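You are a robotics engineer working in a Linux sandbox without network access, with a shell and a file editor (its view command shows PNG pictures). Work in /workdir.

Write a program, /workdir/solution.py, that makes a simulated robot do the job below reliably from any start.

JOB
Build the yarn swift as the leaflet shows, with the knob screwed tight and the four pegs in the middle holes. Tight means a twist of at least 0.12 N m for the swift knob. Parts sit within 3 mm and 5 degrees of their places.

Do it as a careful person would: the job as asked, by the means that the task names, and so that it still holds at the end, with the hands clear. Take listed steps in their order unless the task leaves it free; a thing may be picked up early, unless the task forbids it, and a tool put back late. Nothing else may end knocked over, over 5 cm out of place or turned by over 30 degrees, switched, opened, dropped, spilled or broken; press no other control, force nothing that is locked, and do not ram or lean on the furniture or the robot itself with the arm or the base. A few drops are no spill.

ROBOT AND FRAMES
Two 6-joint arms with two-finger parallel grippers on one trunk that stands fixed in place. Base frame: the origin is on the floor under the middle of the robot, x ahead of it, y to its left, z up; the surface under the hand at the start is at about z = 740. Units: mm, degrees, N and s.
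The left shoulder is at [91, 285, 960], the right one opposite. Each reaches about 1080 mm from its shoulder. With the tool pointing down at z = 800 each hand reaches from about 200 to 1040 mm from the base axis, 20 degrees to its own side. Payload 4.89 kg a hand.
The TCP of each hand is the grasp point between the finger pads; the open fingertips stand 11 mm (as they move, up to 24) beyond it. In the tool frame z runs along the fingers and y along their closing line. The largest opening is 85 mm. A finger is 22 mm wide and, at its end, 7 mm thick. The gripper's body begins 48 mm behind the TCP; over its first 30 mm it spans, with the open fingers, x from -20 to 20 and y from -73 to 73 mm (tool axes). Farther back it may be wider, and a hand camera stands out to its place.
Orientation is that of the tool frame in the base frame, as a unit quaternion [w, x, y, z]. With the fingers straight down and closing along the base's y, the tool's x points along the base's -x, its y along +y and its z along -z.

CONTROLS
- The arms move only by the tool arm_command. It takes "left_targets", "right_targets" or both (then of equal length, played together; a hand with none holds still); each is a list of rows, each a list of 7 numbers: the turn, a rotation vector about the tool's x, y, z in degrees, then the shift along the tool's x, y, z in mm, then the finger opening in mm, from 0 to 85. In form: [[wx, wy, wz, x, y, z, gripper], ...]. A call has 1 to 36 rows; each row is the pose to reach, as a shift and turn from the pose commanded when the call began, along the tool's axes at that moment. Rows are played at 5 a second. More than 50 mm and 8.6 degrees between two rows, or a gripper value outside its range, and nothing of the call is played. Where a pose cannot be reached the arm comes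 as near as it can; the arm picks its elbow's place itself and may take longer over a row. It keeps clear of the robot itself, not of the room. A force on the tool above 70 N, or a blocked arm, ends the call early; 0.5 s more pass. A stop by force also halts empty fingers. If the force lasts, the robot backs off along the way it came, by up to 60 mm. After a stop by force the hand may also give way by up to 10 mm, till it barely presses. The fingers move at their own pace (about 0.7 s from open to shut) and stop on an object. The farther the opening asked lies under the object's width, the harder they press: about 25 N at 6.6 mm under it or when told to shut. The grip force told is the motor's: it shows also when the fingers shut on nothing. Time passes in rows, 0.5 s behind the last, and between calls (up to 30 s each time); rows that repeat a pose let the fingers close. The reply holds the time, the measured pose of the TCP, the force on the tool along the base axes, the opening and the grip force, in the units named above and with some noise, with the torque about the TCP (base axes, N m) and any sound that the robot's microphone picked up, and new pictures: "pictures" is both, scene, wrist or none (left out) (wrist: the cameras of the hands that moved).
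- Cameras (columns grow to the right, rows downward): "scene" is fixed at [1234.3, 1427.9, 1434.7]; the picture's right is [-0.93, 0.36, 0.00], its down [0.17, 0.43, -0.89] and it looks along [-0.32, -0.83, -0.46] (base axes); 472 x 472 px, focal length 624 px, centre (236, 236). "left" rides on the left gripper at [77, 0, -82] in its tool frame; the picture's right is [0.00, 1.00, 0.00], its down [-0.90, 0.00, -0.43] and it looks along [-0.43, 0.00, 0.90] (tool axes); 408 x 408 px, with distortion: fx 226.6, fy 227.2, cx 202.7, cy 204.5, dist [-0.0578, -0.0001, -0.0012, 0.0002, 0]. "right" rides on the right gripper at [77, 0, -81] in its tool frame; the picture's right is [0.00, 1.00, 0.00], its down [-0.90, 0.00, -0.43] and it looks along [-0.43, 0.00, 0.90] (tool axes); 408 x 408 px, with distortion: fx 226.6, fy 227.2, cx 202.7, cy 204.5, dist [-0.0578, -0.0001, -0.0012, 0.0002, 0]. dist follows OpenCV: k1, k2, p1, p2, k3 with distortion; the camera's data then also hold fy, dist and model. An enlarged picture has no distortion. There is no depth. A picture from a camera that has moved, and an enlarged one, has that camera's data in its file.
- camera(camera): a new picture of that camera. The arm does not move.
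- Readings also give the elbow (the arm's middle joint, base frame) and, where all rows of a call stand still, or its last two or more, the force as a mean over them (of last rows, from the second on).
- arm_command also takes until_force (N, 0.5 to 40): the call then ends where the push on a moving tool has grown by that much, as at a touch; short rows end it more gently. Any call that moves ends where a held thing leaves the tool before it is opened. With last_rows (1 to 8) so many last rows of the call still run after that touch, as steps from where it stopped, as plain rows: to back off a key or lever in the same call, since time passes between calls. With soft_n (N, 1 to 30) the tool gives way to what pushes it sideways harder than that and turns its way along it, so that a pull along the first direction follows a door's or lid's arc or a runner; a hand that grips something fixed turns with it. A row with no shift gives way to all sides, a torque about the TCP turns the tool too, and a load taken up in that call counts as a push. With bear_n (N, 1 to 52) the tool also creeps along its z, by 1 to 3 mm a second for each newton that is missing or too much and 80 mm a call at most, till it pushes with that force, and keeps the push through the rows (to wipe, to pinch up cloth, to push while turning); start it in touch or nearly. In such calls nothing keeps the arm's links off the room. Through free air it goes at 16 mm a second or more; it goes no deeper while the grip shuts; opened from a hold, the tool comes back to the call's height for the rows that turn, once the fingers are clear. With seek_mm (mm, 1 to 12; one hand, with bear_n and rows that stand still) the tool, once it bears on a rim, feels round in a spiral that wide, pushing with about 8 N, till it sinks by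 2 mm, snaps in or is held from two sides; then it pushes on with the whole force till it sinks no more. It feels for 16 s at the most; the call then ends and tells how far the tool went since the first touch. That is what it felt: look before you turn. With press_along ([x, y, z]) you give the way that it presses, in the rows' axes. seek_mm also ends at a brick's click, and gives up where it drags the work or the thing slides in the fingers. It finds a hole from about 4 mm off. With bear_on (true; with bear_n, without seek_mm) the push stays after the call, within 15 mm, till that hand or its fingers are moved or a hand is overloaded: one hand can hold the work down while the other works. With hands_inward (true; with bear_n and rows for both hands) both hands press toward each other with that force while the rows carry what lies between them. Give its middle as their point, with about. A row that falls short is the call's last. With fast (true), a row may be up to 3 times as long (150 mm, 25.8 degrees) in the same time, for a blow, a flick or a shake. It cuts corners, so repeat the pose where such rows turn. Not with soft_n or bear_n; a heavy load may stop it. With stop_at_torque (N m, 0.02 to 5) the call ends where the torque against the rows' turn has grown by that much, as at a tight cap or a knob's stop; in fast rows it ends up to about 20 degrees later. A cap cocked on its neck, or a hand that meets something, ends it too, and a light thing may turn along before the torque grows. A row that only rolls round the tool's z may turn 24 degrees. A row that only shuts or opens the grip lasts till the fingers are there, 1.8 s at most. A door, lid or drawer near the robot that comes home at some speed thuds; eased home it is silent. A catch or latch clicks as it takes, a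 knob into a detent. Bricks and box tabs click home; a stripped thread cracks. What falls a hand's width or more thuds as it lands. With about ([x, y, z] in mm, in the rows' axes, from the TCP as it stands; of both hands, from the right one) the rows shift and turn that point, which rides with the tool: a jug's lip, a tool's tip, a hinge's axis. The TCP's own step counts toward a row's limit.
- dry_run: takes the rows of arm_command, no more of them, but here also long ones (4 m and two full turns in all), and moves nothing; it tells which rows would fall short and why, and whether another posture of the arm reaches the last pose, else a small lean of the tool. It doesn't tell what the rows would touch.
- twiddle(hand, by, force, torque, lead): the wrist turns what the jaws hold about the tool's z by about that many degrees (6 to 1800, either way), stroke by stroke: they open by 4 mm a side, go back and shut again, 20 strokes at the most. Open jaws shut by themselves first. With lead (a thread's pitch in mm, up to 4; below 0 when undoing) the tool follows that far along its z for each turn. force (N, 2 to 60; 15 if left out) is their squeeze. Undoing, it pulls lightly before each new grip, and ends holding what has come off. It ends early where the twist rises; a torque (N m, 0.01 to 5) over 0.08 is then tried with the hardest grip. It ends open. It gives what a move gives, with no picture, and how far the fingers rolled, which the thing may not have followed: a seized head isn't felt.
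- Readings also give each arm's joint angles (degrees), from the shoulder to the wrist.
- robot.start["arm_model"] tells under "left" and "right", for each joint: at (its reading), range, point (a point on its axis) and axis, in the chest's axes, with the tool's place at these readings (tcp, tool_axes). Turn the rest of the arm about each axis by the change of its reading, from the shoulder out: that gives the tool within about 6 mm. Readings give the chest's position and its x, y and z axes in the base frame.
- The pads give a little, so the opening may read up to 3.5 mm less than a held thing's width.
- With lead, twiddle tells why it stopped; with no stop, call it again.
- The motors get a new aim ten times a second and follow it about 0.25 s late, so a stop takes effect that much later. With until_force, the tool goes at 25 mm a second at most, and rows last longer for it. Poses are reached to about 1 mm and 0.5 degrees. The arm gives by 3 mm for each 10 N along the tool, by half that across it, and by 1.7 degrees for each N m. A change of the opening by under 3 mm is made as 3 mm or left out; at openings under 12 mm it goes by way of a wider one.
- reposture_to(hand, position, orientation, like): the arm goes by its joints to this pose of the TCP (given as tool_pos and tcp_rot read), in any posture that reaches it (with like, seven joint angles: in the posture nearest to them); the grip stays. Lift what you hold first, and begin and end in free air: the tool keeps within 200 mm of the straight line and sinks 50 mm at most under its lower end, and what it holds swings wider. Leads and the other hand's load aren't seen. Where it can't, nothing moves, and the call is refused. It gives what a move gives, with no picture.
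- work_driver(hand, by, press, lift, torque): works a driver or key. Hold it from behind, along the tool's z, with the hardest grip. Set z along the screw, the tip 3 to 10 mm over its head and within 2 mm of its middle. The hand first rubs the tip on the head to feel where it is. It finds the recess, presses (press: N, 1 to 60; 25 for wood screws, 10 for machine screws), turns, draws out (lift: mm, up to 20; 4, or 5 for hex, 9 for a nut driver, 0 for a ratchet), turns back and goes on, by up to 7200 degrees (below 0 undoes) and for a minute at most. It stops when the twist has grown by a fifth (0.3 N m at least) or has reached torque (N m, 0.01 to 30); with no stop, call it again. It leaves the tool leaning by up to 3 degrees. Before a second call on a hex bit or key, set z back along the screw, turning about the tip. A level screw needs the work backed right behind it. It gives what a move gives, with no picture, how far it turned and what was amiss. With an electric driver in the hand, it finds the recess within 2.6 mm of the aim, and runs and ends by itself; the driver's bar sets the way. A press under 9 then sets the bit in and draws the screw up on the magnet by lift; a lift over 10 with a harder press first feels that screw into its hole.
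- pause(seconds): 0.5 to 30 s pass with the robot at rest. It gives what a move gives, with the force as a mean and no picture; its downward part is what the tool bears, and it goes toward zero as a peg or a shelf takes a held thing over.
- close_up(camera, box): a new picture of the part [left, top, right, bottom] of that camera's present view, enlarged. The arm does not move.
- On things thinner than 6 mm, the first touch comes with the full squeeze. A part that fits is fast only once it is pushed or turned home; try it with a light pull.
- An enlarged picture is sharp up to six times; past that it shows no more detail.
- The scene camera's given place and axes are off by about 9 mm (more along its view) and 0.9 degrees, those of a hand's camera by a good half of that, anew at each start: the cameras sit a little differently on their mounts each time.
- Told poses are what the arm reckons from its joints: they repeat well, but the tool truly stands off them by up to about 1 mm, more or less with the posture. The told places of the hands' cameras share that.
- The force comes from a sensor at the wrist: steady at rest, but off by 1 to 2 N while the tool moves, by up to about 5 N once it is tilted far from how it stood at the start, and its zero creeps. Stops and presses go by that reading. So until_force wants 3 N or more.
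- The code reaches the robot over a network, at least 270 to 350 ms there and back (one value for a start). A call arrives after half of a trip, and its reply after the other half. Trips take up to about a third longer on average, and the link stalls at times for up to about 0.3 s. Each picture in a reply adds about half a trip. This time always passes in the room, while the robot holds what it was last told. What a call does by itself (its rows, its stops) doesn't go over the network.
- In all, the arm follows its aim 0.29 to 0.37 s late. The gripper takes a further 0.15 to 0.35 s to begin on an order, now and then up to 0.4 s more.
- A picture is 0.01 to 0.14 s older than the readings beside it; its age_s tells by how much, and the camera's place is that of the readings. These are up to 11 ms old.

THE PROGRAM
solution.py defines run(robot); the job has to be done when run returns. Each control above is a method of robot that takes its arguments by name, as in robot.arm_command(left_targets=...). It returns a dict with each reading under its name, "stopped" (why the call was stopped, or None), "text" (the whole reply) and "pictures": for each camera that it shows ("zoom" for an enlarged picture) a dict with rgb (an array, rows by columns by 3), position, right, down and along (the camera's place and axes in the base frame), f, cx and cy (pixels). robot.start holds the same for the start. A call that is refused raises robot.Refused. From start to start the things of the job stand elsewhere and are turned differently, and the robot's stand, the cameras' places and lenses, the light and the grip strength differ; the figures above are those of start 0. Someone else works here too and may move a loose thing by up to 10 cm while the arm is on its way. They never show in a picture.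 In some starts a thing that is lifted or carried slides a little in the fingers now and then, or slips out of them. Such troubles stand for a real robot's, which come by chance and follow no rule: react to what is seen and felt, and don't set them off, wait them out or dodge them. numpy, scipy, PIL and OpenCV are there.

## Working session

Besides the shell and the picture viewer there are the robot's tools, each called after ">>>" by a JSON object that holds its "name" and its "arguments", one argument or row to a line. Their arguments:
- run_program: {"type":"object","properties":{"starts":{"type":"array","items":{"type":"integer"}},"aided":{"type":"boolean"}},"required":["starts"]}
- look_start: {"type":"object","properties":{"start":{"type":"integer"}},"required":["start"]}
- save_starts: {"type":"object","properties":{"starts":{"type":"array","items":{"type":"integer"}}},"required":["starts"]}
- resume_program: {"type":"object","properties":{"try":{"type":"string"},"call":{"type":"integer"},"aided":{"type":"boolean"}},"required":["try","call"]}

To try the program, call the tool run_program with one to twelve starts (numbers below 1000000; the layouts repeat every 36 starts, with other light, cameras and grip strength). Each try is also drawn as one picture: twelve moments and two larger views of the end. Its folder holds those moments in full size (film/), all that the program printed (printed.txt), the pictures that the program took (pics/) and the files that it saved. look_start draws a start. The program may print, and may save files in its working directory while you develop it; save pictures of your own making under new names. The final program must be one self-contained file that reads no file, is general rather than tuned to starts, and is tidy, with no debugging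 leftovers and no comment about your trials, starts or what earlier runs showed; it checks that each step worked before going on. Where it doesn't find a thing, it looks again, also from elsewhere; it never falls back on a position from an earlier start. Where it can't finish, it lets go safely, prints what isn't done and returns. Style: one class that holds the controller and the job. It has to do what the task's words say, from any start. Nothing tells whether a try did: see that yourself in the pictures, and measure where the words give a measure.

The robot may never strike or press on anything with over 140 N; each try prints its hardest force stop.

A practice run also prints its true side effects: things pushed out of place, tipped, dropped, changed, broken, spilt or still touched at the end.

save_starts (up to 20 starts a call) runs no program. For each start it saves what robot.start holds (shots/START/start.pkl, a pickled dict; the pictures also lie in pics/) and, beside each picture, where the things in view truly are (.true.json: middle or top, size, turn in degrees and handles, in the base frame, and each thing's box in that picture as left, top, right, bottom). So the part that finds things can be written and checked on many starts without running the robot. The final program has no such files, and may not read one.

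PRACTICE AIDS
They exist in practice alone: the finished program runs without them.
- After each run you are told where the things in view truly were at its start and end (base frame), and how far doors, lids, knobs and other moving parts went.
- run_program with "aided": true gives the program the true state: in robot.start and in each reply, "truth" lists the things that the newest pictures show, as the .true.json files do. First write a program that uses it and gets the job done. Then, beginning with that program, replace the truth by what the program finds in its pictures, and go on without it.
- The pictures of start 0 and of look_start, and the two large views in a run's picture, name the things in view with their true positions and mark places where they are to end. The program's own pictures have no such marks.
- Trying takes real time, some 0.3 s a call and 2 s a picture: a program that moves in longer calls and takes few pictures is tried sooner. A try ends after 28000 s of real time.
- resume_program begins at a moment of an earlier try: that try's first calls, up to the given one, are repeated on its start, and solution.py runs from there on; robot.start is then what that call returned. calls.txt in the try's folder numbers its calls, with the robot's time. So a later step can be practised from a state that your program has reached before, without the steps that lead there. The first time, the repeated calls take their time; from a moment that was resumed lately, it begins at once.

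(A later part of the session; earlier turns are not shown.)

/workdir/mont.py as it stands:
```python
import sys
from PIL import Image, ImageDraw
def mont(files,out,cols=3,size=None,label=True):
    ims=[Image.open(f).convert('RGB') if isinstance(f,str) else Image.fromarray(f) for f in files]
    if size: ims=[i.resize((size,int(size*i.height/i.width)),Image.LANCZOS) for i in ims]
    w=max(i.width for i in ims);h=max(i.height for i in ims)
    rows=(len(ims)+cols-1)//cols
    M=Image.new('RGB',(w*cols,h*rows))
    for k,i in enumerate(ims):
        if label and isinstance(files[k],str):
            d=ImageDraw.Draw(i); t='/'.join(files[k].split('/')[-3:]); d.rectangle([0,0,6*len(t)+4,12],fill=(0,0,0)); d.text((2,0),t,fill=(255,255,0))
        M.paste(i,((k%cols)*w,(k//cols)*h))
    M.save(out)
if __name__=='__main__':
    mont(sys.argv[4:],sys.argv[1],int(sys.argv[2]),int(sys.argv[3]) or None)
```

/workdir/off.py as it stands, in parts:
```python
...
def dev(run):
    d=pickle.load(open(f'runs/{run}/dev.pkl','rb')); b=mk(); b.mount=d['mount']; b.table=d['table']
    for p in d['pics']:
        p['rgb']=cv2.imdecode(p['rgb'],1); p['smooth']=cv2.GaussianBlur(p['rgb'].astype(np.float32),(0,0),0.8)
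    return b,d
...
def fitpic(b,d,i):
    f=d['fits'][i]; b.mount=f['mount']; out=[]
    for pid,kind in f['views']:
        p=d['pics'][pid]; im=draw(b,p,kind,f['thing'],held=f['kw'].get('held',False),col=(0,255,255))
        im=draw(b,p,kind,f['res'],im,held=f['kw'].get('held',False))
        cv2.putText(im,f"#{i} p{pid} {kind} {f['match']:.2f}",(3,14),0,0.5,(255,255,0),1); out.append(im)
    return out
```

>>> {"name": "run_program", "arguments": {
  "starts": [5,6,8,9,10,11,12,13,14,15,16,17]
}}

```text
start 5: the program ran to its end; ended at 732 s after 308 calls; force stops 0; side effects: none; picture: runs/022_start5/film.png
truly, at the start (base frame, mm): swift base middle [909.0, 347.0, 780.0], turned -142.0 degrees; nylon bush middle [613.0, 223.0, 767.0], turned -137.0 degrees; swift arm middle [1095.0, 545.0, 758.0], turned -43.0 degrees; swift arm middle [1049.0, 495.0, 758.0], turned -43.0 degrees; brass collar middle [565.0, 178.0, 764.0], turned -137.0 degrees; swift peg middle [666.0, 177.0, 810.0], turned -137.0 degrees; swift peg middle [663.0, 113.0, 810.0], turned -137.0 degrees; swift peg middle [599.0, 114.0, 810.0], turned -137.0 degrees; swift peg middle [596.0, 50.0, 810.0], turned -137.0 degrees; swift knob middle [521.0, 137.0, 771.0], turned -137.0 degrees; swift peg board middle [605.0, 141.0, 750.0], turned -137.0 degrees
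truly, at the end (base frame, mm): swift base middle [908.0, 347.0, 780.0], turned -153.0 degrees; nylon bush middle [909.0, 347.0, 779.0], turned -142.0 degrees; swift arm middle [908.0, 347.0, 795.0], turned -29.0 degrees; swift arm middle [908.0, 347.0, 795.0], turned 60.0 degrees; brass collar middle [908.0, 347.0, 808.0], turned -165.0 degrees; swift peg middle [1026.0, 282.0, 853.0], turned 125.0 degrees; swift peg middle [976.0, 464.0, 854.0], turned 164.0 degrees; swift peg middle [841.0, 230.0, 853.0], turned -134.0 degrees; swift peg middle [790.0, 412.0, 854.0], turned -136.0 degrees; swift knob middle [908.0, 347.0, 825.0], turned 40.0 degrees; swift arm board middle [1072.0, 520.0, 745.0], turned -133.0 degrees
lower arm on the spindle: the upper arm has left the fingers
collar on the spindle: the collar is not on its seat
The swift is built.

start 6: the program ran to its end; ended at 719 s after 289 calls; force stops 0; side effects: none; picture: runs/022_start6/film.png
truly, at the start (base frame, mm): swift base middle [899.0, 272.0, 780.0], turned -104.0 degrees; nylon bush middle [557.0, 155.0, 767.0], turned -131.0 degrees; swift arm middle [1074.0, 489.0, 758.0], turned -54.0 degrees; swift arm middle [1019.0, 449.0, 758.0], turned -54.0 degrees; brass collar middle [514.0, 106.0, 764.0], turned -131.0 degrees; swift peg middle [615.0, 114.0, 810.0], turned -131.0 degrees; swift peg middle [618.0, 50.0, 810.0], turned -131.0 degrees; swift peg middle [554.0, 45.0, 810.0], turned -131.0 degrees; swift peg middle [557.0, -19.0, 810.0], turned -131.0 degrees; swift knob middle [474.0, 61.0, 771.0], turned -131.0 degrees; swift peg board middle [558.0, 72.0, 750.0], turned -131.0 degrees; yarn swift leaflet middle [991.0, -7.0, 873.0], turned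 -133.0 degrees
truly, at the end (base frame, mm): swift base middle [899.0, 272.0, 780.0], turned -113.0 degrees; swift arm middle [899.0, 272.0, 795.0], turned -21.0 degrees; swift arm middle [899.0, 272.0, 795.0], turned -112.0 degrees; swift peg middle [1025.0, 222.0, 853.0], turned 140.0 degrees; swift peg middle [949.0, 398.0, 854.0], turned -169.0 degrees; swift peg middle [850.0, 146.0, 853.0], turned -110.0 degrees; swift peg middle [774.0, 321.0, 854.0], turned -132.0 degrees; swift knob middle [899.0, 272.0, 825.0], turned 131.0 degrees; swift arm board middle [1046.0, 469.0, 745.0], turned -144.0 degrees; yarn swift leaflet middle [991.0, -7.0, 873.0], turned -133.0 degrees
The swift is built.

start 8: the program ran to its end; ended at 872 s after 387 calls; force stops 0; side effects: none; picture: runs/022_start8/film.png
truly, at the start (base frame, mm): swift base middle [821.0, 339.0, 780.0], turned -116.0 degrees; nylon bush middle [539.0, 280.0, 767.0], turned -146.0 degrees; swift arm middle [1055.0, 600.0, 758.0], turned -57.0 degrees; swift arm middle [998.0, 564.0, 758.0], turned -57.0 degrees; brass collar middle [485.0, 243.0, 764.0], turned -146.0 degrees; swift peg middle [584.0, 226.0, 810.0], turned -146.0 degrees; swift peg middle [571.0, 163.0, 810.0], turned -146.0 degrees; swift peg middle [508.0, 174.0, 810.0], turned -146.0 degrees; swift peg middle [495.0, 111.0, 810.0], turned -146.0 degrees; swift knob middle [435.0, 210.0, 771.0], turned -146.0 degrees; swift peg board middle [519.0, 200.0, 750.0], turned -146.0 degrees
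truly, at the end (base frame, mm): swift base middle [821.0, 339.0, 780.0], turned -129.0 degrees; nylon bush middle [821.0, 339.0, 779.0], turned -159.0 degrees; swift arm middle [821.0, 339.0, 795.0], turned -72.0 degrees; swift arm middle [821.0, 339.0, 795.0], turned 18.0 degrees; brass collar middle [821.0, 339.0, 808.0], turned -53.0 degrees; swift peg middle [949.0, 381.0, 853.0], turned 169.0 degrees; swift peg middle [862.0, 210.0, 853.0], turned -119.0 degrees; swift peg middle [779.0, 468.0, 853.0], turned -126.0 degrees; swift peg middle [692.0, 297.0, 854.0], turned -145.0 degrees; swift knob middle [821.0, 339.0, 825.0], turned 86.0 degrees; swift peg board middle [519.0, 200.0, 750.0], turned -146.0 degrees; swift arm board middle [1026.0, 582.0, 745.0], turned -147.0 degrees
finding the parts: the views of the base do not agree
bush on the spindle: the bush does not go down the spindle
lower arm on the spindle: the lower arm has left the fingers
collar on the spindle: the fingers missed the collar
The swift is built.

start 9: the program ran to its end; ended at 761 s after 329 calls; force stops 0; side effects: none; picture: runs/022_start9/film.png
truly, at the start (base frame, mm): swift base middle [814.0, 444.0, 780.0], turned -143.0 degrees; nylon bush middle [513.0, 290.0, 767.0], turned -139.0 degrees; swift arm middle [1019.0, 611.0, 758.0], turned -59.0 degrees; swift arm middle [961.0, 575.0, 758.0], turned -59.0 degrees; brass collar middle [463.0, 248.0, 764.0], turned -139.0 degrees; swift peg middle [564.0, 242.0, 810.0], turned -139.0 degrees; swift peg middle [558.0, 178.0, 810.0], turned -139.0 degrees; swift peg middle [494.0, 182.0, 810.0], turned -139.0 degrees; swift peg middle [489.0, 118.0, 810.0], turned -139.0 degrees; swift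 knob middle [418.0, 209.0, 771.0], turned -139.0 degrees; swift peg board middle [502.0, 208.0, 750.0], turned -139.0 degrees
truly, at the end (base frame, mm): swift base middle [814.0, 444.0, 780.0], turned -152.0 degrees; swift arm middle [814.0, 444.0, 795.0], turned -64.0 degrees; swift arm middle [814.0, 445.0, 795.0], turned 26.0 degrees; swift peg middle [936.0, 503.0, 853.0], turned -164.0 degrees; swift peg middle [873.0, 323.0, 853.0], turned -109.0 degrees; swift peg middle [754.0, 566.0, 853.0], turned -109.0 degrees; swift peg middle [692.0, 386.0, 854.0], turned -139.0 degrees; swift knob middle [814.0, 444.0, 825.0], turned 96.0 degrees; swift arm board middle [990.0, 593.0, 745.0], turned -149.0 degrees
bush on the spindle: the bush does not go down the spindle
upper arm crosswise: the upper arm is not on its seat
upper arm crosswise: the upper arm is nowhere to be seen
The swift is built.

start 10: the program ran to its end; ended at 943 s after 403 calls; force stops 0; side effects: none; picture: runs/022_start10/film.png
truly, at the start (base frame, mm): swift base middle [809.0, 308.0, 780.0], turned -120.0 degrees; nylon bush middle [552.0, 204.0, 767.0], turned -155.0 degrees; swift arm middle [1062.0, 546.0, 758.0], turned -64.0 degrees; swift arm middle [1001.0, 516.0, 758.0], turned -64.0 degrees; brass collar middle [492.0, 176.0, 764.0], turned -155.0 degrees; swift peg middle [588.0, 143.0, 810.0], turned -155.0 degrees; swift peg middle [565.0, 83.0, 810.0], turned -155.0 degrees; swift peg middle [504.0, 104.0, 810.0], turned -155.0 degrees; swift peg middle [482.0, 44.0, 810.0], turned -155.0 degrees; swift knob middle [438.0, 150.0, 771.0], turned -155.0 degrees; swift peg board middle [519.0, 128.0, 750.0], turned -155.0 degrees
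truly, at the end (base frame, mm): swift base middle [809.0, 309.0, 780.0], turned -129.0 degrees; swift arm middle [809.0, 309.0, 795.0], turned -66.0 degrees; swift arm middle [809.0, 309.0, 795.0], turned 24.0 degrees; brass collar middle [809.0, 309.0, 808.0], turned 159.0 degrees; swift peg middle [932.0, 365.0, 853.0], turned -164.0 degrees; swift peg middle [944.0, 209.0, 749.0], turned 122.0 degrees; swift peg middle [682.0, 48.0, 749.0], turned -39.0 degrees; swift peg middle [865.0, 186.0, 853.0], turned -154.0 degrees; swift knob middle [809.0, 309.0, 825.0], turned 102.0 degrees; swift peg board middle [519.0, 128.0, 750.0], turned -155.0 degrees; swift arm board middle [1031.0, 531.0, 745.0], turned -154.0 degrees
bush on the spindle: the bush is not on its seat
lower arm on the spindle: the upper arm is no longer where it was
lower arm on the spindle: the upper arm is no longer where it was
peg 2 in a middle hole: the peg does not stand in its hole
peg 2 in a middle hole: the peg has left the fingers
peg 3 in a middle hole: no peg is to be seen
peg 3 in a middle hole: no peg is to be seen
peg 3 in a middle hole: no peg is to be seen
peg 3 in a middle hole: no peg is to be seen
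peg 3 in a middle hole: no peg is to be seen
not done: peg 3 in a middle hole; peg 4 in a middle hole

start 11: the program ran to its end; ended at 791 s after 329 calls; force stops 0; side effects: none; picture: runs/022_start11/film.png
truly, at the start (base frame, mm): swift base middle [867.0, 250.0, 780.0], turned -139.0 degrees; nylon bush middle [588.0, 166.0, 767.0], turned -142.0 degrees; swift arm middle [1114.0, 498.0, 758.0], turned -51.0 degrees; swift arm middle [1061.0, 455.0, 758.0], turned -51.0 degrees; brass collar middle [536.0, 126.0, 764.0], turned -142.0 degrees; swift peg middle [636.0, 115.0, 810.0], turned -142.0 degrees; swift peg middle [628.0, 52.0, 810.0], turned -142.0 degrees; swift peg middle [564.0, 59.0, 810.0], turned -142.0 degrees; swift peg middle [555.0, -5.0, 810.0], turned -142.0 degrees; swift knob middle [488.0, 89.0, 771.0], turned -142.0 degrees; swift peg board middle [573.0, 85.0, 750.0], turned -142.0 degrees
truly, at the end (base frame, mm): swift base middle [866.0, 250.0, 780.0], turned -149.0 degrees; nylon bush middle [866.0, 250.0, 779.0], turned -160.0 degrees; swift arm middle [866.0, 250.0, 795.0], turned -56.0 degrees; swift arm middle [866.0, 250.0, 795.0], turned 35.0 degrees; brass collar middle [866.0, 250.0, 808.0], turned 172.0 degrees; swift peg middle [942.0, 138.0, 854.0], turned 137.0 degrees; swift peg middle [977.0, 326.0, 853.0], turned 158.0 degrees; swift peg middle [755.0, 173.0, 853.0], turned -140.0 degrees; swift peg middle [790.0, 361.0, 853.0], turned -31.0 degrees; swift knob middle [866.0, 250.0, 825.0], turned -155.0 degrees; swift peg board middle [573.0, 85.0, 750.0], turned -142.0 degrees; swift arm board middle [1088.0, 476.0, 745.0], turned -141.0 degrees
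bush on the spindle: the bush has left the fingers
lower arm on the spindle: the lower arm has left the fingers
peg 1 in a middle hole: the peg does not go into its hole
The swift is built.

start 12: the program ran to its end; ended at 282 s after 158 calls; force stops 0; side effects: none; picture: runs/022_start12/film.png
truly, at the start (base frame, mm): swift base middle [821.0, 422.0, 780.0], turned -115.0 degrees; nylon bush middle [456.0, 314.0, 767.0], turned -121.0 degrees; swift arm middle [1014.0, 625.0, 758.0], turned -45.0 degrees; swift arm middle [966.0, 577.0, 758.0], turned -45.0 degrees; brass collar middle [422.0, 257.0, 764.0], turned -121.0 degrees; swift peg middle [520.0, 284.0, 810.0], turned -121.0 degrees; swift peg middle [535.0, 222.0, 810.0], turned -121.0 degrees; swift peg middle [472.0, 205.0, 810.0], turned -121.0 degrees; swift peg middle [487.0, 142.0, 810.0], turned -121.0 degrees; swift knob middle [391.0, 206.0, 771.0], turned -121.0 degrees; swift peg board middle [471.0, 233.0, 750.0], turned -121.0 degrees
truly, at the end (base frame, mm): swift base middle [821.0, 422.0, 780.0], turned -115.0 degrees; nylon bush middle [821.0, 422.0, 779.0], turned -126.0 degrees; swift arm middle [821.0, 422.0, 795.0], turned -5.0 degrees; swift arm middle [966.0, 577.0, 758.0], turned -45.0 degrees; brass collar middle [422.0, 257.0, 764.0], turned -121.0 degrees; swift peg middle [520.0, 284.0, 810.0], turned -121.0 degrees; swift peg middle [535.0, 222.0, 810.0], turned -121.0 degrees; swift peg middle [472.0, 205.0, 810.0], turned -121.0 degrees; swift peg middle [487.0, 142.0, 810.0], turned -121.0 degrees; swift knob middle [391.0, 206.0, 771.0], turned -121.0 degrees; swift arm board middle [990.0, 601.0, 744.0], turned -135.0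 degrees
lower arm on the spindle: the lower arm is not on its seat
lower arm on the spindle: the lower arm is nowhere to be seen
lower arm on the spindle: the lower arm is nowhere to be seen
lower arm on the spindle: the lower arm is nowhere to be seen
lower arm on the spindle: the lower arm is nowhere to be seen
not done: lower arm on the spindle; upper arm crosswise; collar on the spindle; knob screwed tight; peg 1 in a middle hole; peg 2 in a middle hole; peg 3 in a middle hole; peg 4 in a middle hole

start 13: the program ran to its end; ended at 716 s after 326 calls; force stops 0; side effects: swift peg1 is still touched; picture: runs/022_start13/film.png
truly, at the start (base frame, mm): swift base middle [817.0, 294.0, 780.0], turned -142.0 degrees; nylon bush middle [566.0, 216.0, 767.0], turned -155.0 degrees; swift arm middle [1041.0, 549.0, 758.0], turned -51.0 degrees; swift arm middle [988.0, 506.0, 758.0], turned -51.0 degrees; brass collar middle [506.0, 188.0, 764.0], turned -155.0 degrees; swift peg middle [602.0, 156.0, 810.0], turned -155.0 degrees; swift peg middle [580.0, 96.0, 810.0], turned -155.0 degrees; swift peg middle [519.0, 117.0, 810.0], turned -155.0 degrees; swift peg middle [497.0, 56.0, 810.0], turned -155.0 degrees; swift knob middle [452.0, 162.0, 771.0], turned -155.0 degrees; swift peg board middle [533.0, 140.0, 750.0], turned -155.0 degrees
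truly, at the end (base frame, mm): swift base middle [817.0, 294.0, 780.0], turned -155.0 degrees; nylon bush middle [817.0, 294.0, 779.0], turned -168.0 degrees; swift arm middle [817.0, 294.0, 795.0], turned -57.0 degrees; swift arm middle [817.0, 294.0, 795.0], turned -147.0 degrees; brass collar middle [817.0, 294.0, 808.0], turned 168.0 degrees; swift peg middle [930.0, 368.0, 853.0], turned -155.0 degrees; swift peg middle [752.0, 356.0, 977.0], turned -128.0 degrees; swift peg middle [519.0, 117.0, 810.0], turned -155.0 degrees; swift peg middle [497.0, 56.0, 810.0], turned -155.0 degrees; swift knob middle [817.0, 294.0, 825.0], turned 110.0 degrees; swift peg board middle [533.0, 140.0, 750.0], turned -155.0 degrees; swift arm board middle [1014.0, 527.0, 745.0], turned -141.0 degrees
collar on the spindle: the collar does not go down the spindle
peg 2 in a middle hole: the peg hole cannot be made out
peg 2 in a middle hole: the peg hole cannot be made out
peg 2 in a middle hole: the peg hole cannot be made out
peg 2 in a middle hole: the peg hole cannot be made out
peg 2 in a middle hole: the peg hole cannot be made out
not done: peg 2 in a middle hole; peg 3 in a middle hole; peg 4 in a middle hole

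start 14: the program ran to its end; ended at 639 s after 252 calls; force stops 0; side effects: none; picture: runs/022_start14/film.png
truly, at the start (base frame, mm): swift base middle [824.0, 282.0, 780.0], turned -159.0 degrees; nylon bush middle [592.0, 174.0, 767.0], turned -154.0 degrees; swift arm middle [1076.0, 493.0, 758.0], turned -39.0 degrees; swift arm middle [1033.0, 440.0, 758.0], turned -39.0 degrees; brass collar middle [532.0, 145.0, 764.0], turned -154.0 degrees; swift peg middle [629.0, 114.0, 810.0], turned -154.0 degrees; swift peg middle [607.0, 54.0, 810.0], turned -154.0 degrees; swift peg middle [546.0, 74.0, 810.0], turned -154.0 degrees; swift peg middle [524.0, 13.0, 810.0], turned -154.0 degrees; swift knob middle [478.0, 119.0, 771.0], turned -154.0 degrees; swift peg board middle [560.0, 98.0, 750.0], turned -154.0 degrees
truly, at the end (base frame, mm): swift base middle [822.0, 282.0, 780.0], turned -166.0 degrees; nylon bush middle [823.0, 282.0, 779.0], turned -161.0 degrees; swift arm middle [823.0, 282.0, 795.0], turned -46.0 degrees; swift arm middle [823.0, 281.0, 795.0], turned -136.0 degrees; brass collar middle [823.0, 281.0, 808.0], turned 180.0 degrees; swift peg middle [917.0, 185.0, 853.0], turned 155.0 degrees; swift peg middle [919.0, 376.0, 853.0], turned -147.0 degrees; swift peg middle [726.0, 187.0, 853.0], turned -154.0 degrees; swift peg middle [728.0, 378.0, 854.0], turned -154.0 degrees; swift knob middle [822.0, 282.0, 825.0], turned 118.0 degrees; swift peg board middle [560.0, 98.0, 750.0], turned -154.0 degrees; swift arm board middle [1054.0, 466.0, 745.0], turned -129.0 degrees
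peg 1 in a middle hole: the peg does not go into its hole
peg 4 in a middle hole: the peg does not go into its hole
The swift is built.

start 15: the program ran to its end; ended at 709 s after 286 calls; force stops 0; side effects: none; picture: runs/022_start15/film.png
truly, at the start (base frame, mm): swift base middle [877.0, 302.0, 780.0], turned -134.0 degrees; nylon bush middle [589.0, 201.0, 767.0], turned -146.0 degrees; swift arm middle [1104.0, 528.0, 758.0], turned -49.0 degrees; swift arm middle [1052.0, 483.0, 758.0], turned -49.0 degrees; brass collar middle [535.0, 164.0, 764.0], turned -146.0 degrees; swift peg middle [634.0, 147.0, 810.0], turned -146.0 degrees; swift peg middle [621.0, 84.0, 810.0], turned -146.0 degrees; swift peg middle [558.0, 95.0, 810.0], turned -146.0 degrees; swift peg middle [545.0, 32.0, 810.0], turned -146.0 degrees; swift knob middle [485.0, 131.0, 771.0], turned -146.0 degrees; swift peg board middle [569.0, 121.0, 750.0], turned -146.0 degrees
truly, at the end (base frame, mm): swift base middle [877.0, 302.0, 780.0], turned -149.0 degrees; swift arm middle [877.0, 302.0, 795.0], turned -34.0 degrees; swift arm middle [877.0, 302.0, 795.0], turned -124.0 degrees; brass collar middle [877.0, 302.0, 808.0], turned -161.0 degrees; swift peg middle [989.0, 227.0, 854.0], turned 134.0 degrees; swift peg middle [951.0, 415.0, 854.0], turned -179.0 degrees; swift peg middle [802.0, 190.0, 853.0], turned -147.0 degrees; swift peg middle [765.0, 377.0, 853.0], turned -145.0 degrees; swift knob middle [877.0, 302.0, 825.0], turned 39.0 degrees; swift arm board middle [1078.0, 506.0, 745.0], turned -139.0 degrees; swift peg board middle [569.0, 121.0, 750.0], turned -146.0 degrees
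The swift is built.

start 16: the program ran to its end; ended at 679 s after 281 calls; force stops 0; side effects: swift peg0 is still touched; picture: runs/022_start16/film.png
truly, at the start (base frame, mm): swift base middle [864.0, 282.0, 780.0], turned -115.0 degrees; nylon bush middle [604.0, 169.0, 767.0], turned -150.0 degrees; swift arm middle [1099.0, 526.0, 758.0], turned -52.0 degrees; swift arm middle [1046.0, 484.0, 758.0], turned -52.0 degrees; brass collar middle [547.0, 136.0, 764.0], turned -150.0 degrees; swift peg middle [646.0, 113.0, 810.0], turned -150.0 degrees; swift peg middle [628.0, 51.0, 810.0], turned -150.0 degrees; swift peg middle [566.0, 66.0, 810.0], turned -150.0 degrees; swift peg middle [549.0, 4.0, 810.0], turned -150.0 degrees; swift knob middle [495.0, 106.0, 771.0], turned -150.0 degrees; swift peg board middle [578.0, 91.0, 750.0], turned -150.0 degrees
truly, at the end (base frame, mm): swift base middle [861.0, 284.0, 780.0], turned -125.0 degrees; nylon bush middle [861.0, 284.0, 779.0], turned -122.0 degrees; swift arm middle [861.0, 284.0, 795.0], turned -56.0 degrees; swift arm middle [861.0, 284.0, 795.0], turned 35.0 degrees; brass collar middle [861.0, 284.0, 808.0], turned 169.0 degrees; swift peg middle [807.0, 339.0, 987.0], turned -125.0 degrees; swift peg middle [628.0, 51.0, 810.0], turned -150.0 degrees; swift peg middle [566.0, 66.0, 810.0], turned -150.0 degrees; swift peg middle [549.0, 4.0, 810.0], turned -150.0 degrees; swift knob middle [861.0, 284.0, 825.0], turned 103.0 degrees; swift arm board middle [1072.0, 505.0, 745.0], turned -142.0 degrees; swift peg board middle [578.0, 91.0, 750.0], turned -150.0 degrees
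bush on the spindle: the bush has left the fingers
bush on the spindle: the bush does not go down the spindle
peg 1 in a middle hole: the peg does not go into its hole
peg 1 in a middle hole: the peg does not go into its hole
peg 1 in a middle hole: the peg does not go into its hole
peg 1 in a middle hole: the peg does not go into its hole
peg 1 in a middle hole: the peg does not go into its hole
not done: peg 1 in a middle hole; peg 2 in a middle hole; peg 3 in a middle hole; peg 4 in a middle hole

start 17: the program ran to its end; ended at 742 s after 290 calls; force stops 0; side effects: none; picture: runs/022_start17/film.png
truly, at the start (base frame, mm): swift base middle [835.0, 410.0, 780.0], turned -104.0 degrees; nylon bush middle [493.0, 309.0, 767.0], turned -133.0 degrees; swift arm middle [1009.0, 655.0, 758.0], turned -49.0 degrees; swift arm middle [957.0, 610.0, 758.0], turned -49.0 degrees; brass collar middle [448.0, 260.0, 764.0], turned -133.0 degrees; swift peg middle [549.0, 267.0, 810.0], turned -133.0 degrees; swift peg middle [551.0, 202.0, 810.0], turned -133.0 degrees; swift peg middle [486.0, 199.0, 810.0], turned -133.0 degrees; swift peg middle [488.0, 135.0, 810.0], turned -133.0 degrees; swift knob middle [407.0, 216.0, 771.0], turned -133.0 degrees; swift peg board middle [491.0, 226.0, 750.0], turned -133.0 degrees
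truly, at the end (base frame, mm): swift base middle [832.0, 409.0, 780.0], turned -104.0 degrees; nylon bush middle [832.0, 410.0, 779.0], turned -138.0 degrees; swift arm middle [832.0, 409.0, 795.0], turned -26.0 degrees; swift arm middle [832.0, 409.0, 795.0], turned -116.0 degrees; brass collar middle [832.0, 409.0, 808.0], turned -161.0 degrees; swift peg middle [953.0, 350.0, 853.0], turned 177.0 degrees; swift peg middle [891.0, 531.0, 854.0], turned -133.0 degrees; swift peg middle [773.0, 288.0, 853.0], turned -133.0 degrees; swift peg middle [711.0, 469.0, 854.0], turned -133.0 degrees; swift knob middle [832.0, 409.0, 825.0], turned 148.0 degrees; swift arm board middle [983.0, 633.0, 745.0], turned -139.0 degrees
upper arm crosswise: the upper arm has left the fingers
upper arm crosswise: the arm was stopped: stopped in row 1 (left hand): the held thing left the tool; the commanded pose is now the measured one
upper arm crosswise: the upper arm has left the fingers
The swift is built.
```

```bash
cd /workdir; cat > ctx.sh <<'EOF'
#!/bin/bash
# ctx.sh run pattern before after [nth]
grep -h -m${5:-1} -B$3 -A$4 "$2" runs/$1/dev.txt | sed -e 's/  */ /g' -e "s/{'until_force': \([0-9]*\)}/uf\1/" -e 's/, /,/g' -e 's/<st\b//' -e 's/<attempt//g' | cut -c1-${W:-180}
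EOF
chmod +x ctx.sh; ./ctx.sh 022_start10 'does not stand' 16 26; echo; ./ctx.sh 022_start16 'not go into' 16 8
```

```text
 651.8 cmd set_fingers<fetch_peg<fit_peg [476.9,179.5,993.3] [111. -0. 25.] g 38.1 F [1.1,-0.8,-1.7] 
 654.2 cmd travel<fetch_peg<fit_peg [564.7,84.1,916.4] [110. 0. 0.] g 38.1 F [0.6,-1.0,-0.7] 
 654.2 fit#262 fetch_peg [(92,'seated peg')] m0.98 n1 [564.6 83.2 864.7] d [-0. -0.3 -0.4] [ 0. 0.2 -0. ]
 656.9 cmd settle<take<fetch_peg [564.7,83.1,916.5] [110. 0. -0.] g 38.1 F [0.4,-0.7,-0.4] 
 660.5 cmd take<fetch_peg<fit_peg [564.7,83.0,871.0] [110. 0. -0.] g 38.1 F [0.8,-0.9,-0.9] uf5 
 662.7 cmd set_fingers<take<fetch_peg [564.7,83.0,871.1] [110. 0. -0.] g 18.5 F [1.1,-0.9,-0.5] 
 665.7 cmd fetch_peg<fit_peg [564.7,83.1,894.8] [110. 0. -0.] g 18.5 F [0.3,-0.8,-1.2] uf10 load [564.6 83.3 888.4] 
 669.4 cmd travel<aim_peg<fit_peg [864.5,186.3,958.6] [110. -0. -0.] g 17.5 F [0.5,-1.1,-0.8] load [864.5 186.5 952.2] 
 669.4 fit#263 aim_peg [(93,'peg'),(94,'peg')] m0.18 n0 [864.5 186.5 947.6] d [-0. -0. -4.6] [-4.7 -1.9 -0. ]
 669.4 fit#264 aim_peg [(94,'arm')] m0.76 n2 [808.9 308.6 785.9] d [ 0.3 -0.7 -0. ] [ 0. 0. -0.4]
 672.1 cmd settle<aim_peg<fit_peg [865.6,186.3,935.9] [110. 0. -0.] g 17.5 F [0.7,-0.7,-0.5] load [865.5 186.5 929.5] 
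 673.7 cmd settle<aim_peg<fit_peg [864.6,185.0,935.8] [110. 0. -0.] g 17.5 F [0.7,-1.4,-0.6] load [864.5 185.2 929.4] 
 677.7 cmd fit_peg [864.7,185.0,914.2] [110. 0. -0.] g 17.5 F [0.8,-0.9,-1.0] uf4 load [864.6 185.2 907.8] 
 679.9 cmd set_fingers<release<fit_peg [864.5,185.0,914.3] [110. -0. -0.] g 32.9 F [0.8,-1.1,-0.8] 
 682.1 cmd release<fit_peg [865.3,185.1,963.8] [110. -0. -0.] g 32.9 F [0.4,-0.9,-0.9] 
 682.1 fit#265 peg_stands [(96,'seated peg')] m0.29 n0 [858.1 188.2 912.2] d [-7. 2.2 2.8] [0.3 3.4 0. ]
 682.1 !!!!! RuntimeError('the peg does not stand in its hole')
 686.1 cmd travel<look_down<overviews [740.6,372.5,923.8] [137. -0. 25.] g 32.9 F [1.8,-0.7,-1.4] 
 688.5 cmd set_fingers<look_down<overviews [740.7,372.3,923.8] [137. -0. 25.] g 85.0 F [2.2,-0.8,-1.8] 
 688.5 fit#268 peg_stands [(98,'seated peg')] m0.33 n0 [856.5 179.6 910.8] d [-8.3 -6.5 1.4] [-1.9 0.2 0. ]
 693.1 cmd travel<look_down<overviews [455.2,175.3,994.6] [110. 0. 25.] g 85.0 F [1.3,-0.4,-1.4] 
 696.2 cmd set_fingers<fetch_peg<fit_peg [455.3,175.4,994.5] [110. 0. 25.] g 38.5 F [1.5,-0.8,-1.1] 
 698.7 cmd travel<fetch_peg<fit_peg [503.4,104.9,916.1] [110. -0. -0.] g 38.5 F [0.7,-0.8,0.0] 
 698.7 fit#277 fetch_peg [(101,'seated peg')] m0.96 n1 [504. 104.9 864.8] d [ 0.1 0.5 -0.5] [-0.1 0.1 -0. ]
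 701.5 cmd settle<take<fetch_peg [504.5,104.8,916.0] [110. 0. 0.] g 38.5 F [1.2,-1.0,-0.3] 
 703.1 cmd settle<take<fetch_peg [504.5,104.8,916.0] [110. 0. 0.] g 38.5 F [0.8,-0.9,-0.3] 
 706.7 cmd take<fetch_peg<fit_peg [503.6,104.9,871.1] [110. 0. -0.] g 38.5 F [0.7,-1.0,-0.2] uf5 
 708.9 cmd set_fingers<take<fetch_peg [503.6,104.9,871.2] [110. 0. 0.] g 18.5 F [0.7,-0.9,-0.2] 
 711.9 cmd fetch_peg<fit_peg [502.9,104.8,894.8] [110. 0. 0.] g 18.5 F [0.6,-0.5,-0.5] uf10 load [502.9 104.7 888.4] 
 716.5 pause {'seconds': 1.5} [693.4,149.1,927.7] 0.0 None []
 716.5 cmd travel<aim_peg<fit_peg [693.4,149.1,927.7] [110. 0. 0.] g 0.0 F [0.7,-0.8,-0.4] 
 716.5 !!!!! RuntimeError('the peg has left the fingers')
 718.9 cmd set_fingers<draw_back [693.3,149.1,927.7] [110. 0. 0.] g 30.1 F [0.5,-1.2,-0.4] 
 720.3 cmd travel<look_down<overviews [693.0,149.1,988.5] [110. -0. 0.] g 30.1 F [0.9,-1.0,-0.5] 
 723.3 cmd travel<look_down<overviews [741.2,372.8,922.3] [137. 0. 25.] g 30.1 F [1.7,-1.3,-1.3] 
 725.8 cmd set_fingers<look_down<overviews [741.1,372.7,922.4] [136. 0. 25.] g 85.0 F [1.6,-1.1,-1.0] 
 725.8 fit#280 peg_stands [(103,'seated peg')] m0.32 n0 [857.5 179.5 911.4] d [-7.1 -6.5 2. ] [-2.5 0.6 0. ]
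 730.5 cmd travel<look_down<overviews [451.3,145.6,991.5] [107. -0. 25.] g 85.0 F [1.3,-0.3,-2.0] 
 733.5 cmd set_fingers<fetch_peg<fit_peg [451.4,145.6,991.5] [107. -0. 25.] g 38.1 F [1.7,-0.5,-1.7] 
 736.0 cmd travel<fetch_peg<fit_peg [481.0,43.8,916.7] [110. 0. 0.] g 38.1 F [0.4,-0.9,-0.7] 
 736.0 fit#289 fetch_peg [(106,'seated peg')] m0.99 n1 [481.4 44.3 864.8] d [-0.1 -0.2 -0.4] [ 0.2 0.1 -0. ]
 738.6 cmd settle<take<fetch_peg [481.0,43.8,916.7] [110. 0. -0.] g 38.1 F [0.5,-0.8,-0.3] 
 740.2 cmd settle<take<fetch_peg [482.1,45.0,916.7] [110. -0. 0.] g 38.1 F [1.0,-0.8,-0.7] 

 595.0 cmd set_fingers<look_down<overviews [796.3,349.3,923.7] [135. -0. 25.] g 84.7 F [1.3,0.5,0.8] 
 595.0 ===== peg 1 in a middle hole
 598.9 cmd travel<look_down<overviews [555.1,156.2,993.7] [113. 0. 25.] g 84.7 F [0.8,0.0,1.0] 
 601.8 cmd set_fingers<fetch_peg<fit_peg [555.2,156.2,993.7] [113. -0. 25.] g 38.4 F [0.8,0.1,1.0] 
 604.5 cmd travel<fetch_peg<fit_peg [643.9,110.0,915.6] [110. 0. -16.] g 38.4 F [-0.4,-0.7,-0.1] 
 604.5 fit#269 fetch_peg [(78,'seated peg')] m0.96 n1 [645. 111.8 865. ] d [ 0.5 0.3 -0.5] [-0.2 -0. 0. ]
 607.1 cmd settle<take<fetch_peg [646.4,110.0,915.6] [110. 0. -16.] g 38.4 F [-0.3,-1.0,0.1] 
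 608.6 cmd settle<take<fetch_peg [645.5,110.4,915.6] [110. -0. -16.] g 38.4 F [-0.6,-1.2,0.4] 
 612.0 cmd take<fetch_peg<fit_peg [645.5,110.4,870.4] [110. -0. -16.] g 38.4 F [-0.9,-1.4,0.0] uf5 
 614.1 cmd set_fingers<take<fetch_peg [645.5,110.4,870.5] [110. -0. -16.] g 17.9 F [-1.0,-1.3,0.4] 
 617.0 cmd fetch_peg<fit_peg [645.5,110.4,894.5] [110. -0. -16.] g 17.9 F [-0.9,-1.0,-0.7] uf10 load [645. 111.8 889. ] 
 620.4 cmd travel<aim_peg<fit_peg [939.8,169.2,957.5] [ 40. -0. -16.] g 17.9 F [-0.1,-0.4,0.8] load [941. 170.2 952. ] 
 620.4 fit#270 aim_peg [(79,'peg'),(80,'peg')] m0.70 n2 [941. 170.2 951.8] d [ 0. -0. -0.2] [ 1.3 -0.5 0. ]
 620.4 fit#271 aim_peg [(80,'arm')] m0.73 n3 [860.4 282.4 786.2] d [-4.1 -2.7 0. ] [ 0. 0. -0.]
 623.1 cmd settle<aim_peg<fit_peg [939.4,167.8,935.4] [ 40. 2. -17.] g 17.9 F [0.4,-0.1,0.8] load [940.5 169. 929.7] 
 625.7 cmd fit_peg [940.2,167.3,925.5] [ 40. 2. -17.] g 17.9 F [0.1,-0.3,3.3] uf4 TOUCH load [941.3 168.5 919.8] 
 625.7 !!!!! RuntimeError('the peg does not go into its hole')
 628.9 cmd draw_back [940.1,167.7,954.5] [ 40. 2. -17.] g 17.9 F [0.1,-0.6,0.0] uf10 load [941.2 168.9 948.8] 
 630.4 cmd travel<aim_peg<fit_peg [939.0,168.4,957.5] [ 40. 1. -17.] g 17.9 F [-0.1,-0.5,0.5] load [940.2 169.5 951.8] 
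 630.4 fit#272 aim_peg [(81,'peg'),(82,'peg')] m0.68 n2 [940.2 169.5 952.2] d [ 0. -0. 0.4] [-0. 0.1 0. ]
 630.4 fit#273 aim_peg [(82,'arm')] m0.77 n3 [860.3 282.4 786.2] d [-4. -2. 0.] [ 0. 0. -0.]
 633.1 cmd settle<aim_peg<fit_peg [940.3,167.7,935.2] [ 40. 1. -17.] g 17.9 F [0.4,-0.4,0.1] load [941.4 168.8 929.9] 
 634.6 cmd settle<aim_peg<fit_peg [938.5,167.4,934.9] [ 40. 1. -17.] g 17.9 F [0.2,-0.3,0.8] load [939.7 168.5 929.6] 
 637.4 cmd fit_peg [938.6,167.2,925.5] [ 40. 1. -17.] g 17.9 F [0.2,0.2,2.7] uf4 TOUCH load [939.8 168.3 920.2] 
 637.4 !!!!! RuntimeError('the peg does not go into its hole')
```

View /workdir/runs/022_start10/film.png

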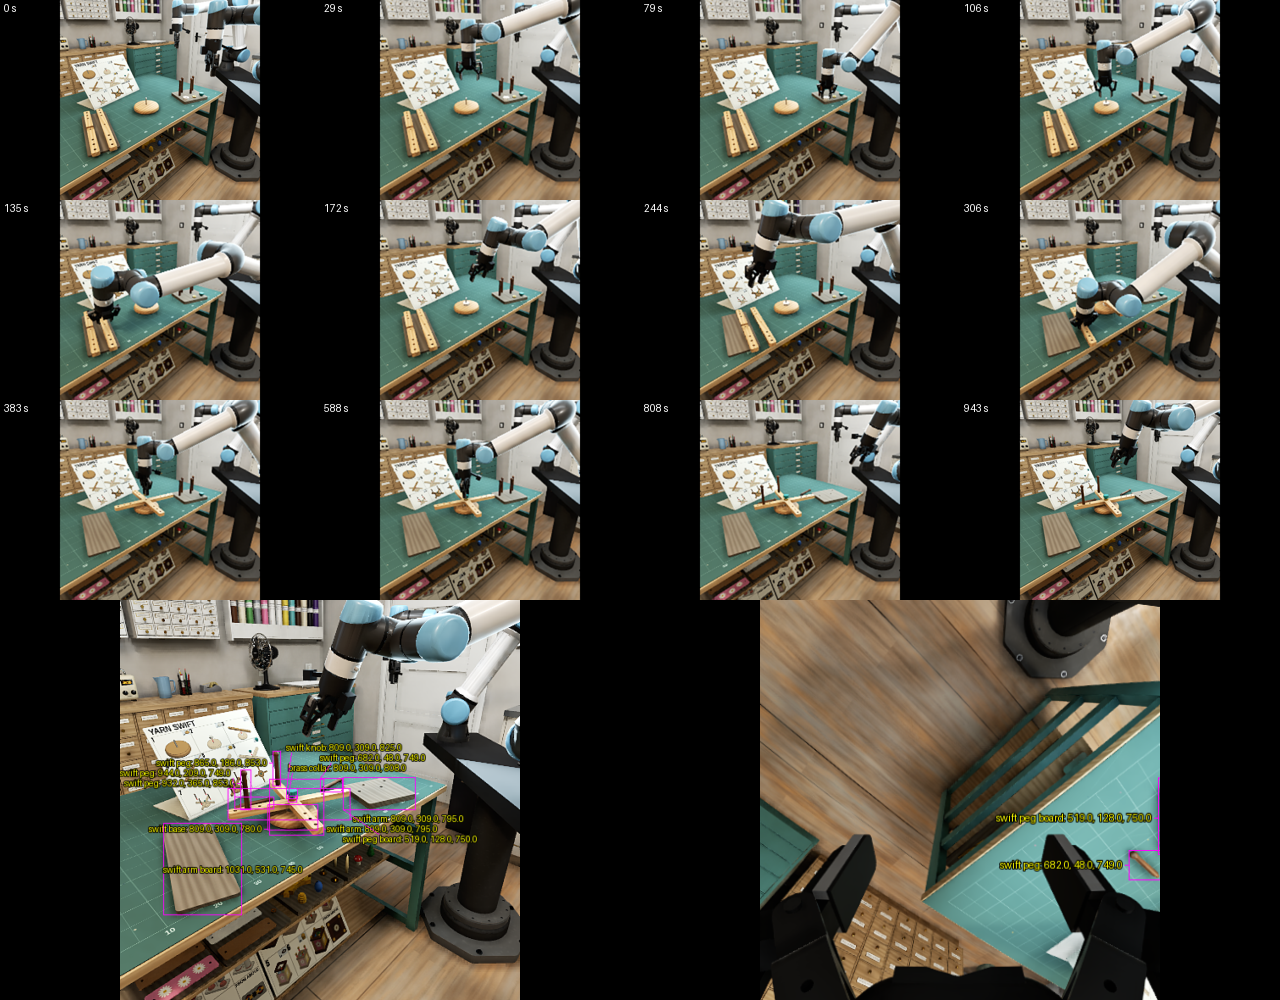

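```bash
cd /workdir; ./ctx.sh 022_start13 'cannot be made' 12 3; ./ctx.sh 022_start12 'not on its seat' 8 3;  ./ctx.sh 022_start9 'not on its seat' 12 3; cat > t15.py <<'EOF'
from off import *
ims=[]
b,d=dev('022_start10'); ims+=fitpic(b,d,263)
b,d=dev('022_start16'); ims+=fitpic(b,d,270)[1:]+fitpic(b,d,271)
b,d=dev('022_start13'); i=[i for i,f in enumerate(d['fits']) if f['who']=='aim_peg'][2]; ims+=fitpic(b,d,i)[:1]+fitpic(b,d,i+1)
b,d=dev('022_start12'); ims+=[p['rgb'] for p in d['pics'] if p['who']=='look_down' and p['t']>140][:1]
b,d=dev('022_start9'); ims+=[p['rgb'] for p in d['pics'] if p['who']=='look_down' and p['t']>300][:1]
mont(ims,'tmp/a.png',4)
EOF
python3 t15.py
```

```text
 530.7 cmd travel<aim_peg<fit_peg [891.6,181.8,958.0] [140. -0. -0.] g 18.4 F [-1.3,-0.7,0.4] load [891.6 181.9 951.5] 
 530.7 fit#259 aim_peg [(71,'peg'),(72,'peg')] m0.71 n2 [891.6 181.9 951.6] d [0. 0. 0.1] [ 0.2 -0. -0. ]
 530.7 fit#260 aim_peg [(72,'arm')] m0.63 n1 [818.1 294.3 786.3] d [ 0.7 0.2 -0. ] [ 0. 0. -0.1]
 534.4 cmd travel<look_down<overviews [749.8,358.1,1014.6] [136. 0. 25.] g 18.4 F [-1.1,-0.3,0.5] load [ 751.7 356.3 1008.8] 
 536.6 cmd travel<look_down<overviews [751.0,359.0,923.2] [136. -0. 25.] g 18.4 F [-2.2,-0.5,1.0] load [752.9 357.1 917.4] 
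 538.6 cmd travel<aim_peg<fit_peg [751.1,358.8,983.2] [136. -0. 25.] g 18.4 F [-1.5,-0.8,0.2] load [753. 356.9 977.4] 
 541.3 cmd travel<aim_peg<fit_peg [891.4,181.8,988.4] [140. 0. -0.] g 18.4 F [-0.9,0.7,-0.4] load [891.4 181.8 982. ] 
 542.9 cmd travel<aim_peg<fit_peg [892.4,181.9,958.2] [140. -0. -0.] g 18.4 F [-0.7,-0.3,0.2] load [892.4 182. 951.8] 
 542.9 fit#262 aim_peg [(74,'peg'),(75,'peg')] m0.81 n2 [892.4 182. 951.8] d [ 0. 0. -0.1] [-0. 0.1 0. ]
 542.9 fit#263 aim_peg [(75,'arm')] m0.63 n1 [818.3 294.1 786.3] d [ 0.8 0.1 -0. ] [ 0. 0. -0.1]
 546.6 cmd travel<look_down<overviews [748.8,358.6,1013.2] [136. -0. 25.] g 18.4 F [-1.2,-0.5,0.7] load [ 750.8 356.7 1007.4] 
 548.7 cmd travel<look_down<overviews [751.5,359.4,923.1] [136. 0. 25.] g 18.4 F [-1.1,-0.8,0.5] load [753.4 357.5 917.3] 
 548.7 !!!!! RuntimeError('the peg hole cannot be made out')
 552.7 cmd draw_back [751.4,359.3,955.1] [135. 0. 25.] g 18.4 F [-0.9,-0.2,-0.4] uf10 load [753.3 357.4 949.3] 
 553.9 cmd travel<aim_peg<fit_peg [751.2,359.2,985.1] [135. 0. 25.] g 18.4 F [-1.4,-0.8,0.4] load [753.1 357.3 979.3] 
 556.4 cmd travel<aim_peg<fit_peg [891.6,181.3,988.0] [140. -1. 0.] g 18.4 F [-1.4,-0.4,0.3] load [891.6 181.4 981.6] 
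 126.5 fit#169 check_spindle [(28,'spindle')] m1.00 n1 [820.7 423.1 740.9] d [0.2 0.2 0. ] [0. 0. 0.]
 129.2 cmd line_up<fit_arm [775.5,426.5,863.3] [175. -0. 30.] g 32.0 F [-1.1,-0.8,0.0] load [820.6 423.4 836.1] 
 130.7 cmd settle<line_up<fit_arm [775.6,426.4,850.8] [175. -0. 30.] g 32.0 F [-1.1,-0.8,-0.1] load [820.7 423.3 823.6] 
 135.1 cmd slide_on<fit_arm [776.1,425.8,813.3] [175. -0. 30.] g 32.0 F [-0.8,-0.6,1.7] uf4 TOUCH load [821.2 422.7 786.2] 
 137.2 cmd set_fingers<release<slide_on [776.1,425.8,813.3] [175. -0. 30.] g 46.4 F [-0.7,-0.8,1.8] 
 139.2 cmd release<slide_on<fit_arm [775.9,426.0,858.5] [175. -0. 30.] g 46.4 F [-0.9,-1.1,1.4] 
 141.7 cmd travel<look_down<arm_is_on [744.2,475.1,924.3] [145. 0. 25.] g 46.4 F [-0.9,-0.6,0.2] 
 143.8 cmd set_fingers<look_down<arm_is_on [744.3,475.1,924.2] [145. 0. 25.] g 85.2 F [-1.0,-0.5,0.2] 
 143.8 !!!!! RuntimeError('the lower arm is not on its seat')
 145.8 cmd travel<look_down<overviews [738.2,480.0,964.0] [145. 0. 25.] g 85.2 F [-0.9,-0.6,0.5] 
 147.8 cmd travel<look_down<arm_is_on [744.5,476.5,924.0] [145. 0. 25.] g 85.2 F [-0.7,-1.0,0.6] 
 151.5 cmd travel<look_down<overviews [417.7,312.2,1032.0] [127. -1. 25.] g 85.2 F [-0.6,0.0,0.9] 
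 269.5 fit#184 check_load [(45,'upper arm')] m0.86 n3 [828.9 416.4 863.1] d [-0.4 -0.3 -1.2] [-0. 0.2 0.1]
 269.5 fit#185 check_spindle [(45,'arm')] m0.98 n5 [814. 443. 784.6] d [-0.5 -0.1 -0.6] [ 0. 0. -0.]
 269.5 fit#186 check_spindle [(46,'spindle')] m0.85 n1 [813.8 443.1 739.2] d [-0.2 0.2 0. ] [0. 0. 0.]
 272.4 cmd line_up<fit_arm [775.2,420.6,862.3] [-150. 0. 31.] g 32.0 F [-0.2,-1.0,-0.5] load [813.6 442.7 834. ] 
 273.9 cmd settle<line_up<fit_arm [776.3,421.1,850.8] [-150. -0. 30.] g 32.0 F [-0.8,-0.3,-1.0] load [814.4 443. 821.9] 
 275.5 cmd settle<line_up<fit_arm [775.1,420.8,851.6] [-150. 0. 30.] g 32.0 F [-0.9,0.0,-1.1] load [813.5 442.5 823. ] 
 280.3 cmd slide_on<fit_arm [775.5,421.2,812.1] [-150. 0. 31.] g 32.0 F [-1.3,-0.2,1.0] uf4 TOUCH load [814.1 443. 783.8] 
 282.3 cmd set_fingers<release<slide_on [775.5,421.3,812.1] [-150. 0. 31.] g 46.0 F [-0.9,0.1,0.4] 
 284.4 cmd release<slide_on<fit_arm [775.9,421.6,857.0] [-150. 0. 31.] g 46.4 F [-0.6,0.1,-0.7] 
 289.7 cmd travel<look_down<arm_is_on [754.5,460.5,892.7] [10. 0. 28.] g 46.4 F [0.4,0.5,-0.4] 
 294.7 cmd travel<look_down<arm_is_on [735.3,493.8,922.8] [147. 0. 25.] g 46.0 F [0.2,0.4,-0.1] 
 296.9 cmd set_fingers<look_down<arm_is_on [735.3,493.8,922.8] [147. 0. 25.] g 85.2 F [0.2,0.4,-0.4] 
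 296.9 !!!!! RuntimeError('the upper arm is not on its seat')
 302.1 cmd travel<look_down<overviews [417.5,314.1,1032.2] [127. -0. 25.] g 85.2 F [0.3,0.8,0.3] 
 305.5 cmd travel<look_down<overviews [657.8,400.0,1032.0] [138. 0. 25.] g 85.2 F [-0.1,0.4,0.2] 
 309.4 cmd travel<look_down<overviews [850.5,600.2,1031.9] [151. -0. 25.] g 85.2 F [-0.1,0.0,-0.1] 
```

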